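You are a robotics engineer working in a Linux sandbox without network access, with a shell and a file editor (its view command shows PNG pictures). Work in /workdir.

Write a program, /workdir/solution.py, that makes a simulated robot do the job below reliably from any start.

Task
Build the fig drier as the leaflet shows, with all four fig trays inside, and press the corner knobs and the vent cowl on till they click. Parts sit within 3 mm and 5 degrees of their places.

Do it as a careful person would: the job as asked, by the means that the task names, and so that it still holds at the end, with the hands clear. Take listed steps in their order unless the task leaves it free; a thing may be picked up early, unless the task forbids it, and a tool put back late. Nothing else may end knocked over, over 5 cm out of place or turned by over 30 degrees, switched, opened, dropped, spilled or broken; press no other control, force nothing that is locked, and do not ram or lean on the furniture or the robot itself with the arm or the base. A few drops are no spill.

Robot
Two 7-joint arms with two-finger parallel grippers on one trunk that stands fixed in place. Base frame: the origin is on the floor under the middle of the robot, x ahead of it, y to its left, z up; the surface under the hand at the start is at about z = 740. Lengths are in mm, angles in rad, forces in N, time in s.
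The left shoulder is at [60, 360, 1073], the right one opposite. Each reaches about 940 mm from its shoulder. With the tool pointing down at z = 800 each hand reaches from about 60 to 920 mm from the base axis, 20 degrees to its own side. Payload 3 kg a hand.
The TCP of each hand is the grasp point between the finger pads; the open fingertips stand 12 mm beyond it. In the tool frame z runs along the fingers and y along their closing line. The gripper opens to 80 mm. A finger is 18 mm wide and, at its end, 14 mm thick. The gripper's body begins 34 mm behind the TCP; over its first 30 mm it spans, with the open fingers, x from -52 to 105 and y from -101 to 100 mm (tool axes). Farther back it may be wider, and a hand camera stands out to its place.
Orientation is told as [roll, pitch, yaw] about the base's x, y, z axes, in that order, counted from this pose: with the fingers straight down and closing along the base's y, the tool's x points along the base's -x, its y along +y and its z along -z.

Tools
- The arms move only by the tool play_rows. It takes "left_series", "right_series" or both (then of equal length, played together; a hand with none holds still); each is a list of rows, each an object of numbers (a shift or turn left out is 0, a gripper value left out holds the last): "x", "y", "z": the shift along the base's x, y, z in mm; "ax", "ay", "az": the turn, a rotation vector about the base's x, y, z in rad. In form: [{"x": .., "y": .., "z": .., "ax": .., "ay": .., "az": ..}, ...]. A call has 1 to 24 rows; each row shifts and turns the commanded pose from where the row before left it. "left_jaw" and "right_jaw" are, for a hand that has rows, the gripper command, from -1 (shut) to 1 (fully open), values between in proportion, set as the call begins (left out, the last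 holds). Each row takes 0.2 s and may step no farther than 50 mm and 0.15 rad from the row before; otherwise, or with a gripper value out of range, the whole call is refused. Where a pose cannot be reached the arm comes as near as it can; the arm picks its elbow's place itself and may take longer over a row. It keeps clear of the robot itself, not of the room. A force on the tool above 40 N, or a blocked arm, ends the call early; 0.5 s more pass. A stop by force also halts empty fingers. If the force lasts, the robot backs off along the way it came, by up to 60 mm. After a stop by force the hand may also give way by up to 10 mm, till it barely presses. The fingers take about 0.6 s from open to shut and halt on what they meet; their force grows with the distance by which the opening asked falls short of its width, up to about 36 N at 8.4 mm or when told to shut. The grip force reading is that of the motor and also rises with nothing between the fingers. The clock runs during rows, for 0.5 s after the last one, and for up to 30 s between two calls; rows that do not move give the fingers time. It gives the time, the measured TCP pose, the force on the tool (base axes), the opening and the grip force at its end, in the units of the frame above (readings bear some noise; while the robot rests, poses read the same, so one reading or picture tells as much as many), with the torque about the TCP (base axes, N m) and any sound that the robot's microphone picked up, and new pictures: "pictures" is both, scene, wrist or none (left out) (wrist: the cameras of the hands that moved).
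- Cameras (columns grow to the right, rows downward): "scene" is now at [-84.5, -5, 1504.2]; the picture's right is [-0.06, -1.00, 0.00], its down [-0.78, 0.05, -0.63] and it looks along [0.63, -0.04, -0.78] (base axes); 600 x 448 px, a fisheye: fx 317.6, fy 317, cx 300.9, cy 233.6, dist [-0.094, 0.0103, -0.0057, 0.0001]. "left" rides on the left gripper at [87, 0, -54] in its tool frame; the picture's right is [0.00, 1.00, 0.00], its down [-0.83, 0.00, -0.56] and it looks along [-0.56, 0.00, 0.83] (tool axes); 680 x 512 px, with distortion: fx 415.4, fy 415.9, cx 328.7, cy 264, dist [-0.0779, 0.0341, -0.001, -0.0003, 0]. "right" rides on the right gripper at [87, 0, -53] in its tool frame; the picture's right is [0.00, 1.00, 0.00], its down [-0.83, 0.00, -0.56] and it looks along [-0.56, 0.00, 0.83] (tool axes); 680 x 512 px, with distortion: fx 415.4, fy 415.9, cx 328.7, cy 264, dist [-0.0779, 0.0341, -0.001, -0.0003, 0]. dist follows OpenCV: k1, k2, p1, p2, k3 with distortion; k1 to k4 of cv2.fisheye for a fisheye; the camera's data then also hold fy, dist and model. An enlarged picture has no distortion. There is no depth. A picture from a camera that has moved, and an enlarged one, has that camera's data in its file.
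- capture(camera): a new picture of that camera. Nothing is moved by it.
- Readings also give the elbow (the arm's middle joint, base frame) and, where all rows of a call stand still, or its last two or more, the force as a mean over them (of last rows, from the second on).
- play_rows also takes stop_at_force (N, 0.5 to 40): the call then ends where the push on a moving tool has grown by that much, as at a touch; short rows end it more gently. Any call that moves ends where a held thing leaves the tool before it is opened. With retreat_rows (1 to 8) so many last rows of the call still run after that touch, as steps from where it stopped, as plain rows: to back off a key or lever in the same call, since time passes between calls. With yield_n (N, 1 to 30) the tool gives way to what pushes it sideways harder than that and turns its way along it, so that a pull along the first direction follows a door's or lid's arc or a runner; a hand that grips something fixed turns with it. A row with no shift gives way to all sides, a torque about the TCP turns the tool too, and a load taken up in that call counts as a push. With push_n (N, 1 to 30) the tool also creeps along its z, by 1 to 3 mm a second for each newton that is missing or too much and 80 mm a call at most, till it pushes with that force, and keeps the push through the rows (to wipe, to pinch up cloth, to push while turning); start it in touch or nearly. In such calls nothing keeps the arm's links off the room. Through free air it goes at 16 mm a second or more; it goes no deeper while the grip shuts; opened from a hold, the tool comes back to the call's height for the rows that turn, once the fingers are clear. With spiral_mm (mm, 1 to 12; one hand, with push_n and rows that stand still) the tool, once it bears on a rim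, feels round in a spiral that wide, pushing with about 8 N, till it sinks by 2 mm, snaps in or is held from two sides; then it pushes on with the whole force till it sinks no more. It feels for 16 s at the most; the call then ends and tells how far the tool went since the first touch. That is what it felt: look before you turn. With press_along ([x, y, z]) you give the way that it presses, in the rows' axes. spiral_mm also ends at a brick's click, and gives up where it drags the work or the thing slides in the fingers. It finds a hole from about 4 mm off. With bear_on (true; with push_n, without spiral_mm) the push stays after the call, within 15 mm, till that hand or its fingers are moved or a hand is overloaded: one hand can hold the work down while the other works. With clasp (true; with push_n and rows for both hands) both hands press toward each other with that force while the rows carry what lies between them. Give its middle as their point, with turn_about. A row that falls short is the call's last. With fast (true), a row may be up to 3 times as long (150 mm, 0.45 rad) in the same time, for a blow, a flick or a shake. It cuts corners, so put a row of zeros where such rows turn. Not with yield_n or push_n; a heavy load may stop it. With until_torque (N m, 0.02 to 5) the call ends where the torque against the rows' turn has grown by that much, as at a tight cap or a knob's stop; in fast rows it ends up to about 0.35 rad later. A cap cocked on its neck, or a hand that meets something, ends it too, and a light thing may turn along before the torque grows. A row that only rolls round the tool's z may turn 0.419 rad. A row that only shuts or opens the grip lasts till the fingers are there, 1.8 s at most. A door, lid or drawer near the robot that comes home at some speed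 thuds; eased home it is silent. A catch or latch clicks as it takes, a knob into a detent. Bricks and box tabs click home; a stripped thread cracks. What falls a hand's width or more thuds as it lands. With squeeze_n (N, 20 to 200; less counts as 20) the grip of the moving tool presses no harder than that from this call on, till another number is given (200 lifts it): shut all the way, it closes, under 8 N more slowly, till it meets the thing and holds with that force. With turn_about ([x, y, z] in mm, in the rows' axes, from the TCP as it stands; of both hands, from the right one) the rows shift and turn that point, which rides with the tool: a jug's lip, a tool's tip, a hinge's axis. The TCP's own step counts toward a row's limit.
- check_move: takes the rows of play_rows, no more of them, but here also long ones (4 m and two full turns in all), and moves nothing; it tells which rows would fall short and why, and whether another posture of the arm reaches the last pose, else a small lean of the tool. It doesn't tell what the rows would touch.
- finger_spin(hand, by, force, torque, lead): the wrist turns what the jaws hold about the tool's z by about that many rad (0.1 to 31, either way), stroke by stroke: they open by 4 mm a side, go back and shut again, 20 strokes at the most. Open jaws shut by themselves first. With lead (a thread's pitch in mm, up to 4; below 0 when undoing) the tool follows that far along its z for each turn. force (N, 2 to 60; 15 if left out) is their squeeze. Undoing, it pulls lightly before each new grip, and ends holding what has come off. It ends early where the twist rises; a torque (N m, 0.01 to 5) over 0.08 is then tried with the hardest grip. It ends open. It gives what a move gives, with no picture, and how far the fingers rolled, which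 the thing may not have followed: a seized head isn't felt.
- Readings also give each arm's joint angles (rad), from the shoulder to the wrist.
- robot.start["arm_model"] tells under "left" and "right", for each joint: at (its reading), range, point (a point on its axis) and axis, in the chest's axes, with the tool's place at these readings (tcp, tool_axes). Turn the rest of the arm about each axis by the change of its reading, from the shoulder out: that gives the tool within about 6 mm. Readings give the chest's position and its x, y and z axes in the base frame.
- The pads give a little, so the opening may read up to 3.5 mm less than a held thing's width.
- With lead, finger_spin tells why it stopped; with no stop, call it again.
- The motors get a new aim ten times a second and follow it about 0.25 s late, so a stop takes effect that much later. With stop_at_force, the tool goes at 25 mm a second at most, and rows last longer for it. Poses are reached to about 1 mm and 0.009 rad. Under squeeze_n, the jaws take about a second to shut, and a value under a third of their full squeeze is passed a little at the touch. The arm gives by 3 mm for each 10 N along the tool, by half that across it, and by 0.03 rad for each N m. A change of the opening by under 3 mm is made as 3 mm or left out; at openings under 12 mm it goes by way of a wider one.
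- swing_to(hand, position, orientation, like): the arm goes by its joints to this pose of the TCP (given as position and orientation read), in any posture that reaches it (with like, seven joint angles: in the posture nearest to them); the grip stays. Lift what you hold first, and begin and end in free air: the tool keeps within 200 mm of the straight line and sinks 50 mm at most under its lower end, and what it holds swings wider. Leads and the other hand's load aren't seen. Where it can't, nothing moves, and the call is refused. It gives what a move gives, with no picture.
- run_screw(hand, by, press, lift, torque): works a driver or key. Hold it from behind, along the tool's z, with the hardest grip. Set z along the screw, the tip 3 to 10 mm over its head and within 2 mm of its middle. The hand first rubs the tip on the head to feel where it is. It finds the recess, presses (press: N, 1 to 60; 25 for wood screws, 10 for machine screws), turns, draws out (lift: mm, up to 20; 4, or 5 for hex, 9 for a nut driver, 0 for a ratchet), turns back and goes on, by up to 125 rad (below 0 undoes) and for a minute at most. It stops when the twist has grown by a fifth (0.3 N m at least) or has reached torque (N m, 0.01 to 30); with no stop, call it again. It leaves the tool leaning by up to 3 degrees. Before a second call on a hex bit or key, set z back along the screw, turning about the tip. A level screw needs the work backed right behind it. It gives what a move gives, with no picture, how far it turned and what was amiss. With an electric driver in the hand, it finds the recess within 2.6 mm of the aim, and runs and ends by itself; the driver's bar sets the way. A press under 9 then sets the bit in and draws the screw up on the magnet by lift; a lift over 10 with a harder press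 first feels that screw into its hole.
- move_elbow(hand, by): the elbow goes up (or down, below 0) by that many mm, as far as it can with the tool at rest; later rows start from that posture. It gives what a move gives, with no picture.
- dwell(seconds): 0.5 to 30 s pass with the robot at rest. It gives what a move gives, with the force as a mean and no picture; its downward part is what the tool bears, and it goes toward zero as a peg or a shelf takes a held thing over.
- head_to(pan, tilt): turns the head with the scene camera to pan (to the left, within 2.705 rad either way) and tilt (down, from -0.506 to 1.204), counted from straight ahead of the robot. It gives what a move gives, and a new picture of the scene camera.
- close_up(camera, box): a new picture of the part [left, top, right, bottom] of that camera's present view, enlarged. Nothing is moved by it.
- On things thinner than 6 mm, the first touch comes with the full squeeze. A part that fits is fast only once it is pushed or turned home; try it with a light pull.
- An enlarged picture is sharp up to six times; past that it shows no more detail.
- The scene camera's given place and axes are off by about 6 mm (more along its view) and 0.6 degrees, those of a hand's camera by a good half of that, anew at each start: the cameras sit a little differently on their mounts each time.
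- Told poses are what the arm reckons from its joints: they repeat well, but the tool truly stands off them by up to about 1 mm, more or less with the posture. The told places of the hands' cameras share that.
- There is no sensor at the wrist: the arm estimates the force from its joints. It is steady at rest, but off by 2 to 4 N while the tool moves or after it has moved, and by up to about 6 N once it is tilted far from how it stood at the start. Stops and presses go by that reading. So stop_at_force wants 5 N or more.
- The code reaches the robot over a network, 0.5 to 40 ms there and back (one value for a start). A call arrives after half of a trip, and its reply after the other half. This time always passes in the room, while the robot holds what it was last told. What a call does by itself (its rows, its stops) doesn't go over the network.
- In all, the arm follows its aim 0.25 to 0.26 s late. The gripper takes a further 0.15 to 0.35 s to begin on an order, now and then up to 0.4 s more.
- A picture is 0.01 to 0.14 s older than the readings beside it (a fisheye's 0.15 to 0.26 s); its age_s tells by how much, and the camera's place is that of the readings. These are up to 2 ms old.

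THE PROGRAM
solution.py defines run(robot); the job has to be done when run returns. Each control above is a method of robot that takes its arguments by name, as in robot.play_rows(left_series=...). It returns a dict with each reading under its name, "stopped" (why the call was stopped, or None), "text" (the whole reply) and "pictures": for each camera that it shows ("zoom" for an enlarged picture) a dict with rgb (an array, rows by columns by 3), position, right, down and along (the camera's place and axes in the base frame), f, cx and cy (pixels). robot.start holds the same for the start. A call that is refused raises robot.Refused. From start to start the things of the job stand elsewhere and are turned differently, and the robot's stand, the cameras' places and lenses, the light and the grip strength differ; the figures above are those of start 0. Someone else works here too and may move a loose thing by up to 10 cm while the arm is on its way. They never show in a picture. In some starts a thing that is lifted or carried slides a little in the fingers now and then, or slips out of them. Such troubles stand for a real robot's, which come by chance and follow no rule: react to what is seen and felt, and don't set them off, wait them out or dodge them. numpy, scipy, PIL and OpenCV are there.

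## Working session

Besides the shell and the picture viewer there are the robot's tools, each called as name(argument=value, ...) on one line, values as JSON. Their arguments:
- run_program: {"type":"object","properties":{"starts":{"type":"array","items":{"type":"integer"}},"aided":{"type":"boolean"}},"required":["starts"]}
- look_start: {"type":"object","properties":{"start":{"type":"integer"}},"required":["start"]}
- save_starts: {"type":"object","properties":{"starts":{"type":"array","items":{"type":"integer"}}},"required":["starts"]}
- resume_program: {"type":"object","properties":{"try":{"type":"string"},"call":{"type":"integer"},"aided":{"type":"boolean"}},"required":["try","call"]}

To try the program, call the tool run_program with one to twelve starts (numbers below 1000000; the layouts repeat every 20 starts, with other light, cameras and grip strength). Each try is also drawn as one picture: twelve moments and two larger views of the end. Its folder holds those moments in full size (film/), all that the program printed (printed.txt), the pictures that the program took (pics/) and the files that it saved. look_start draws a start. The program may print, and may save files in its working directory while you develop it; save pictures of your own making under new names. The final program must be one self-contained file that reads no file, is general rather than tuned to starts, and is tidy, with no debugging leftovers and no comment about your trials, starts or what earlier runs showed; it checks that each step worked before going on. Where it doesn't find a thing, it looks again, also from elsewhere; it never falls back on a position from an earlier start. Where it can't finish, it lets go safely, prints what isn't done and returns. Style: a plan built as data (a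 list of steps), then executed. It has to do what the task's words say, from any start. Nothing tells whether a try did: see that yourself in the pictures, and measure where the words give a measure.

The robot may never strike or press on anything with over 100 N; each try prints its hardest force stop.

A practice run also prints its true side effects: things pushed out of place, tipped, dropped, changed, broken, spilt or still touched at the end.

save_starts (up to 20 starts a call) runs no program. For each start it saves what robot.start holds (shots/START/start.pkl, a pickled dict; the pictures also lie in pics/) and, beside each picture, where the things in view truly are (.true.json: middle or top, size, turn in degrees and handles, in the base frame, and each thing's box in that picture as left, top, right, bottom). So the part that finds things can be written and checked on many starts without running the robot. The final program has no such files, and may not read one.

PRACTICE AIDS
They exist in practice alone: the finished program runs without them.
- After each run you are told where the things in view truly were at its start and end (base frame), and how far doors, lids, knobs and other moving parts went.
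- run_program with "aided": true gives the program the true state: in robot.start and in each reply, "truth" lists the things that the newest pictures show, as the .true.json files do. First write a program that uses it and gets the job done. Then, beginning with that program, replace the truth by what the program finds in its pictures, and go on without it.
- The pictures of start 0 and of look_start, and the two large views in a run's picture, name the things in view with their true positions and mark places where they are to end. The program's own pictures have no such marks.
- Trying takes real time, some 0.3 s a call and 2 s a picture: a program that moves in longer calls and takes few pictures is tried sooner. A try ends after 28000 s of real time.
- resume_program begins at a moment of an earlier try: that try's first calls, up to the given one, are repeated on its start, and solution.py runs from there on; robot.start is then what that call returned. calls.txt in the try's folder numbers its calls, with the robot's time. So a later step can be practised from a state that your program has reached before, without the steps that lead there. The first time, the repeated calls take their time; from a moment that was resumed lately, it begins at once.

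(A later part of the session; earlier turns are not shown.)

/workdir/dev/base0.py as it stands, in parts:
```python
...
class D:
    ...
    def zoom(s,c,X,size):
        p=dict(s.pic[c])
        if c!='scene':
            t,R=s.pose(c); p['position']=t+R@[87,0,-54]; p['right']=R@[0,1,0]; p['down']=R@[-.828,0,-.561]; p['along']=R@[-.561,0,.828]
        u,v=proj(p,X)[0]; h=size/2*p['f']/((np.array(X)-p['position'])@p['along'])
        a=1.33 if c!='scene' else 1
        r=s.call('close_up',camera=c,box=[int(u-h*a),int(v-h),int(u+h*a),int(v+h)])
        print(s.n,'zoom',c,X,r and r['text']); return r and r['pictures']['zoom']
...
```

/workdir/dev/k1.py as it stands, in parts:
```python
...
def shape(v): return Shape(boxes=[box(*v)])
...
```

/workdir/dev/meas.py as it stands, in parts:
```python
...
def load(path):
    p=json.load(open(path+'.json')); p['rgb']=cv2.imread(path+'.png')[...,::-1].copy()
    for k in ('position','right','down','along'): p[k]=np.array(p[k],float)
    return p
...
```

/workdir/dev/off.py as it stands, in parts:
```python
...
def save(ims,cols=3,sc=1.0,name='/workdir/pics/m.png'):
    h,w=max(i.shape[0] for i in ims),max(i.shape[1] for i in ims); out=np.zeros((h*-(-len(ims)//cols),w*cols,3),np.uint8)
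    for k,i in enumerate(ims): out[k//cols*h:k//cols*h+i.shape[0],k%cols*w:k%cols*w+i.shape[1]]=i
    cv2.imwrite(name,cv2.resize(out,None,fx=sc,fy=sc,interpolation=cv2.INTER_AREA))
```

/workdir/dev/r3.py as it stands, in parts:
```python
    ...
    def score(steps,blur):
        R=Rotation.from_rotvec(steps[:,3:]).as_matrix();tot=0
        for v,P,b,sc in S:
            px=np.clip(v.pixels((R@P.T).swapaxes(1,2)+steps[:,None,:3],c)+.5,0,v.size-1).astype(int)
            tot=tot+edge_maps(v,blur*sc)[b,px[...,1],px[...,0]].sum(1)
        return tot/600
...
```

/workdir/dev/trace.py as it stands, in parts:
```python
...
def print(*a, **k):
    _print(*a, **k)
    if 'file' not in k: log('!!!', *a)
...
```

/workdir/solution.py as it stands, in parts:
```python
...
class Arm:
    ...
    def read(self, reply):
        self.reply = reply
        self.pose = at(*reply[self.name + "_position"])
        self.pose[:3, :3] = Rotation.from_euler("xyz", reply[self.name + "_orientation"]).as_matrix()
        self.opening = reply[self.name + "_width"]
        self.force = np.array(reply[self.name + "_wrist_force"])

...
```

View /workdir/dev/end_060.png

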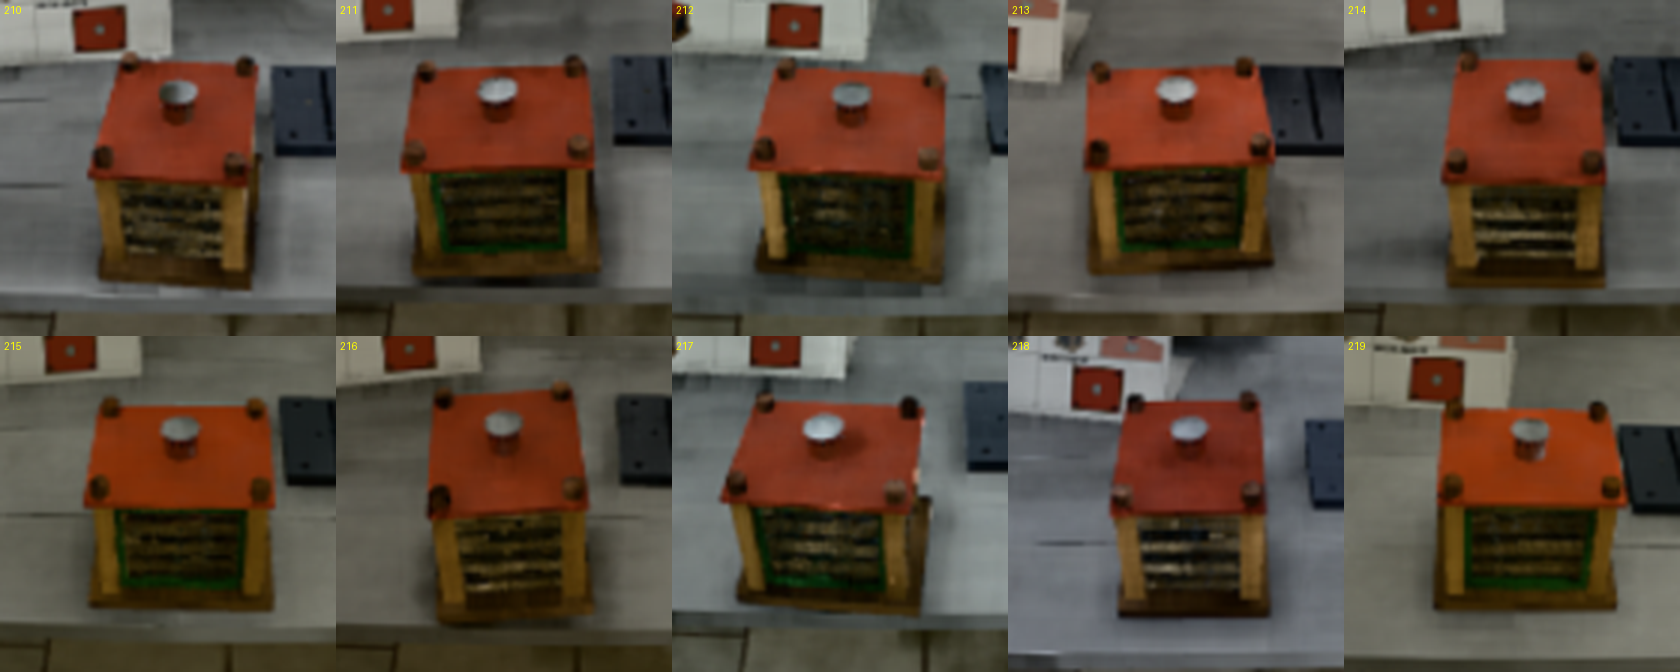

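View /workdir/dev/end_059.png

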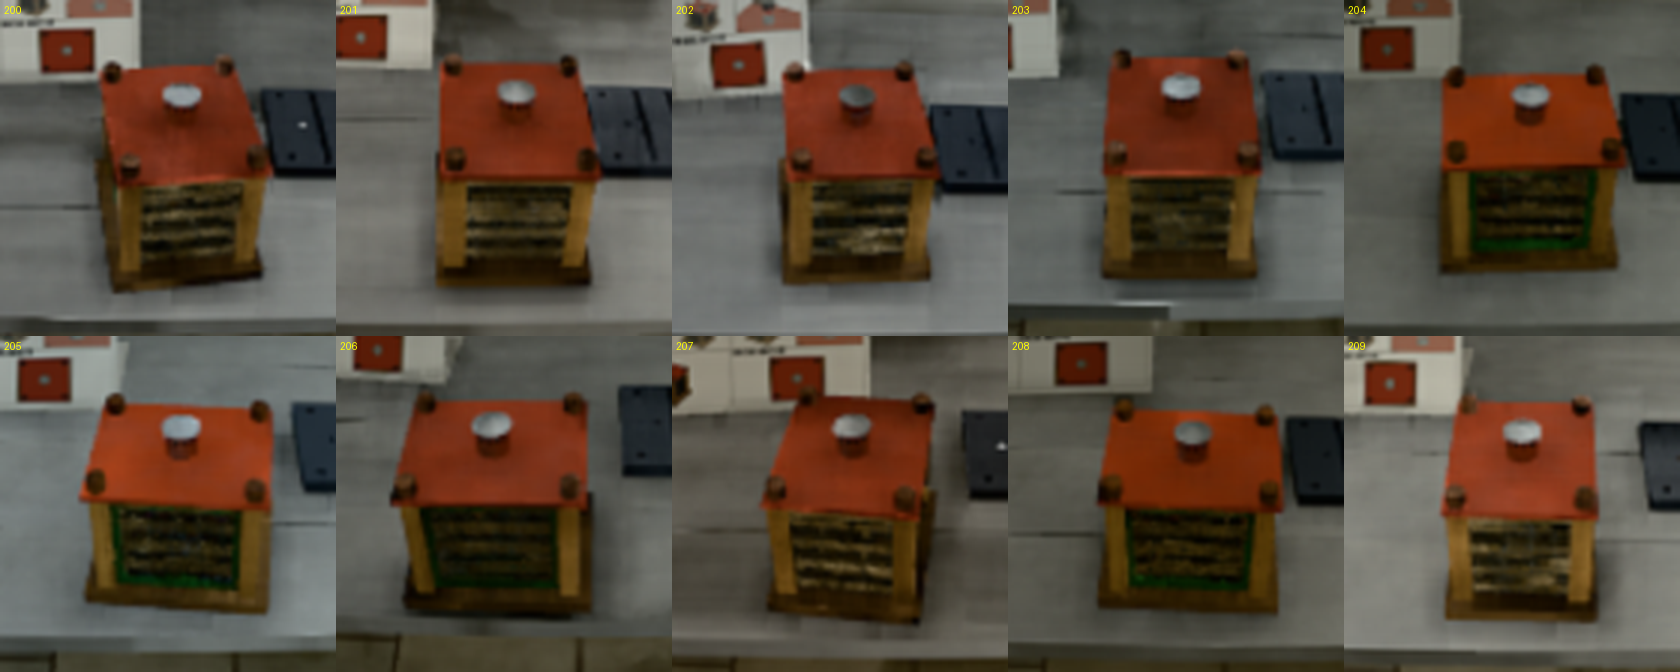

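```bash
cd /workdir && cat > dev/midsheet.py <<'EOF'
import glob, json, re
from PIL import Image, ImageDraw
import numpy as np
f = 'runs/060_start211'
print([p.split('/')[-1] for p in sorted(glob.glob(f + '/pics/*.png'))][:400])
print(open(sorted(glob.glob(f + '/pics/*zoom.json'))[-1]).read()[:700])
EOF
python3 dev/midsheet.py; grep -ci click runs/060_start*/calls.txt; cmp solution.py runs/060_start219/solution.py && echo "same file as tried"
```

```text
['000_left.png', '000_right.png', '000_scene.png', '004_scene.png', '005_zoom.png', '006_zoom.png', '007_zoom.png', '010_zoom.png', '012_zoom.png', '014_zoom.png', '017_zoom.png', '019_zoom.png', '022_zoom.png', '024_zoom.png', '028_zoom.png', '030_zoom.png', '033_zoom.png', '035_zoom.png', '038_zoom.png', '040_zoom.png', '042_zoom.png', '045_scene.png', '046_zoom.png', '047_zoom.png', '048_zoom.png', '051_zoom.png', '054_zoom.png', '056_zoom.png', '058_zoom.png', '061_zoom.png', '063_zoom.png', '067_zoom.png', '073_zoom.png', '078_zoom.png', '087_zoom.png', '088_zoom.png', '095_zoom.png', '096_zoom.png', '100_zoom.png', '101_zoom.png', '108_zoom.png', '120_zoom.png', '125_zoom.png', '137_zoom.png', '150_zoom.png', '155_zoom.png', '159_zoom.png', '168_zoom.png', '178_zoom.png', '183_zoom.png', '199_zoom.png', '200_zoom.png', '202_zoom.png', '206_zoom.png', '208_zoom.png', '211_zoom.png', '213_zoom.png', '215_zoom.png', '217_zoom.png', '223_zoom.png', '234_zoom.png', '244_zoom.png', '253_zoom.png', '258_zoom.png', '264_zoom.png', '265_zoom.png', '268_zoom.png', '269_zoom.png', '273_zoom.png', '274_zoom.png', '278_zoom.png', '282_zoom.png', '289_zoom.png', '290_zoom.png', '298_zoom.png', '299_zoom.png', '306_zoom.png', '307_zoom.png', '313_zoom.png', '317_zoom.png', '325_zoom.png', '326_zoom.png', '333_zoom.png', '334_zoom.png',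 '344_zoom.png', '345_zoom.png', '348_zoom.png', '349_zoom.png', '352_zoom.png', '356_zoom.png', '366_zoom.png', '367_zoom.png', '372_zoom.png', '373_zoom.png', '385_zoom.png', '386_zoom.png', '388_zoom.png', '389_zoom.png', '393_zoom.png', '397_zoom.png', '404_zoom.png', '405_zoom.png', '412_zoom.png', '413_zoom.png', '425_zoom.png', '426_zoom.png', '428_zoom.png', '429_zoom.png', '432_zoom.png', '436_zoom.png', '445_zoom.png', '446_zoom.png', '453_zoom.png', '454_zoom.png', '464_zoom.png', '465_zoom.png', '467_zoom.png', '468_zoom.png', '474_zoom.png', '478_zoom.png', '486_zoom.png', '487_zoom.png', '493_zoom.png', '494_zoom.png', '500_zoom.png', '501_zoom.png', '504_zoom.png', '508_zoom.png', '514_zoom.png', '515_zoom.png', '522_zoom.png', '523_zoom.png', '528_zoom.png', '529_zoom.png', '532_zoom.png', '536_zoom.png', '544_zoom.png', '545_zoom.png', '549_zoom.png', '550_zoom.png', '567_zoom.png', '571_zoom.png', '578_zoom.png', '579_zoom.png', '585_zoom.png', '586_zoom.png', '602_zoom.png', '606_zoom.png', '612_zoom.png', '613_zoom.png', '616_zoom.png', '617_zoom.png', '633_zoom.png', '637_zoom.png', '645_zoom.png', '646_zoom.png', '651_zoom.png', '652_zoom.png', '668_zoom.png', '673_zoom.png', '681_zoom.png', '682_zoom.png', '685_zoom.png', '686_zoom.png']
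{"position": [404.0, 412.7, 1224.1], "right": [0.8412, 0.5407, -0.0031], "down": [0.2724, -0.4187, 0.8663], "along": [0.4671, -0.7297, -0.4995], "f": 721.0, "cx": 317.2, "cy": 475.2, "age_s": 0.023}
runs/060_start210/calls.txt:0
runs/060_start211/calls.txt:0
runs/060_start212/calls.txt:0
runs/060_start213/calls.txt:0
runs/060_start214/calls.txt:0
runs/060_start215/calls.txt:0
runs/060_start216/calls.txt:0
runs/060_start217/calls.txt:0
runs/060_start218/calls.txt:0
runs/060_start219/calls.txt:0
same file as tried
```

```bash
cd /workdir && cat > dev/midsheet.py <<'EOF'
import glob, json, math
from PIL import Image, ImageDraw
import numpy as np
# the screen that the end lists leave out = the listed one mirrored about the base
ends = {211: ((618, 79), (552, 77)), 212: ((628, 23), (561, 28)), 213: ((636, 10), (569, 5)),
        214: ((619, 15), (620, 83)), 216: ((631, 81), (625, 148)), 217: ((603, 107), (536, 113)),
        218: ((669, 49), (669, 117)), 219: ((669, -55), (602, -55))}
tiles = []
for s, (b, l) in ends.items():
    b, l = np.array(b, float), np.array(l, float)
    d = (l - b) / np.linalg.norm(l - b); side = np.array([-d[1], d[0]])
    tops = [np.array([[*(b + sg * 67.3 * d + t * side), 897.0] for t in np.linspace(-45, 45, 19)]) for sg in (1, -1)]
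    best = None
    for j in sorted(glob.glob(f'runs/060_start{s}/pics/*zoom.json')):
        c = json.load(open(j)); im = Image.open(j[:-4] + 'png').convert('RGB'); a = np.asarray(im).astype(int)
        R = np.array([c['right'], c['down'], c['along']]); score = []
        uvs = []
        for pts in tops:
            q = (pts - c['position']) @ R.T
            uv = q[:, :2] / q[:, 2:] * c['f'] + (c['cx'], c['cy']); uvs.append(uv)
            n = 0
            for (u, v), z in zip(uv, q[:, 2]):
                if z > 0 and 6 <= u < a.shape[1] - 6 and 6 <= v < a.shape[0] - 6:
                    p = a[int(v) - 5:int(v) + 6, int(u) - 5:int(u) + 6]
                    n += ((p[..., 1] > 1.35 * p[..., 0]) & (p[..., 1] > 1.25 * p[..., 2]) & (p[..., 1] > 25)).any()
            score.append(n)
        key = (min(score), sum(score), j)
        if best is None or key > best[0]:
            best = key, im, uvs
    key, im, uvs = best
    dr = ImageDraw.Draw(im)
    for uv in uvs:
        for u, v in uv[[0, -1]]:
            dr.ellipse((u - 6, v - 6, u + 6, v + 6), outline=(255, 0, 255), width=2)
    t = im.resize((420, int(420 * im.height / im.width)))
    ImageDraw.Draw(t).text((4, 4), f'{s} {key[2][-13:-5]} {key[:2]}', fill=(255, 255, 0)); tiles.append(t)
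H = max(t.height for t in tiles)
sheet = Image.new('RGB', (420 * 4, H * 2))
for i, t in enumerate(tiles):
    sheet.paste(t, (420 * (i % 4), H * (i // 4)))
sheet.save('dev/mid_060.png')
EOF
python3 dev/midsheet.py
```

```text
(no output)
```

View /workdir/dev/mid_060.png

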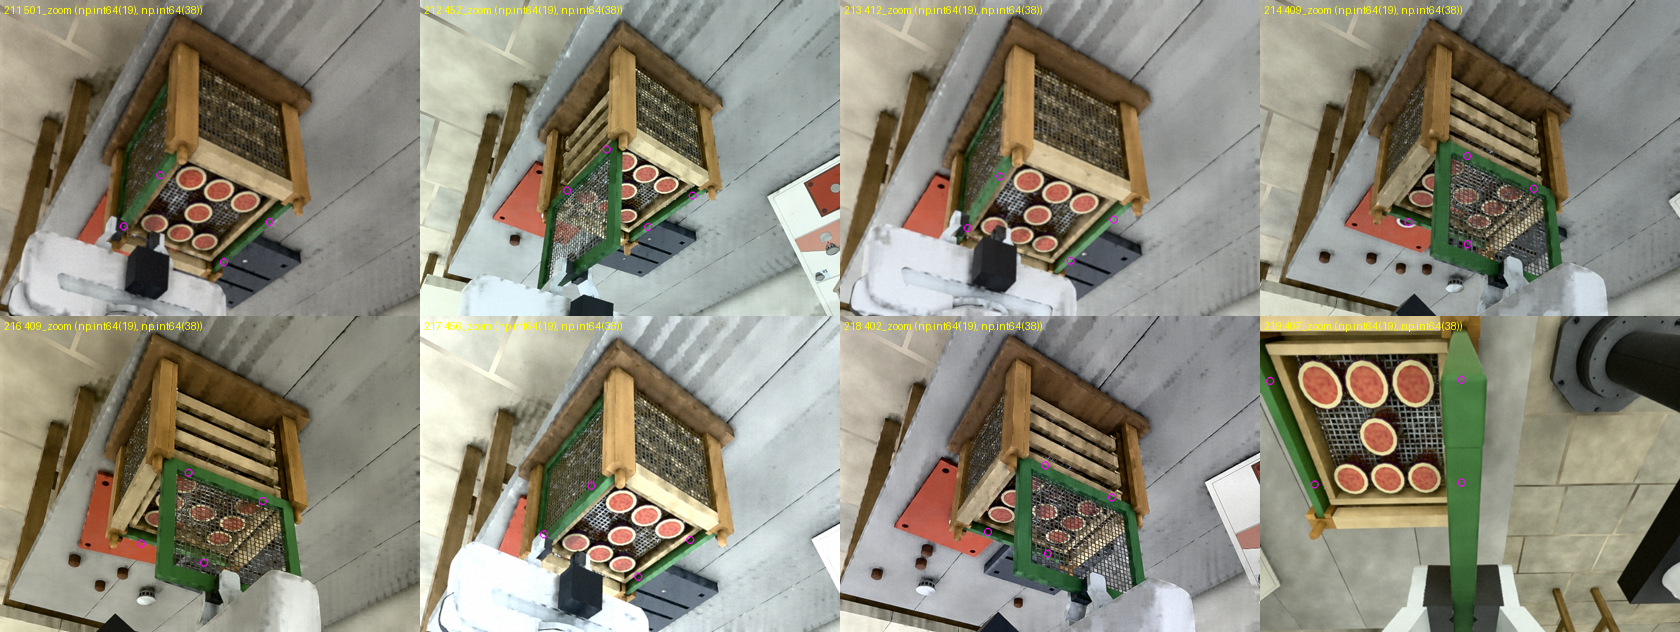

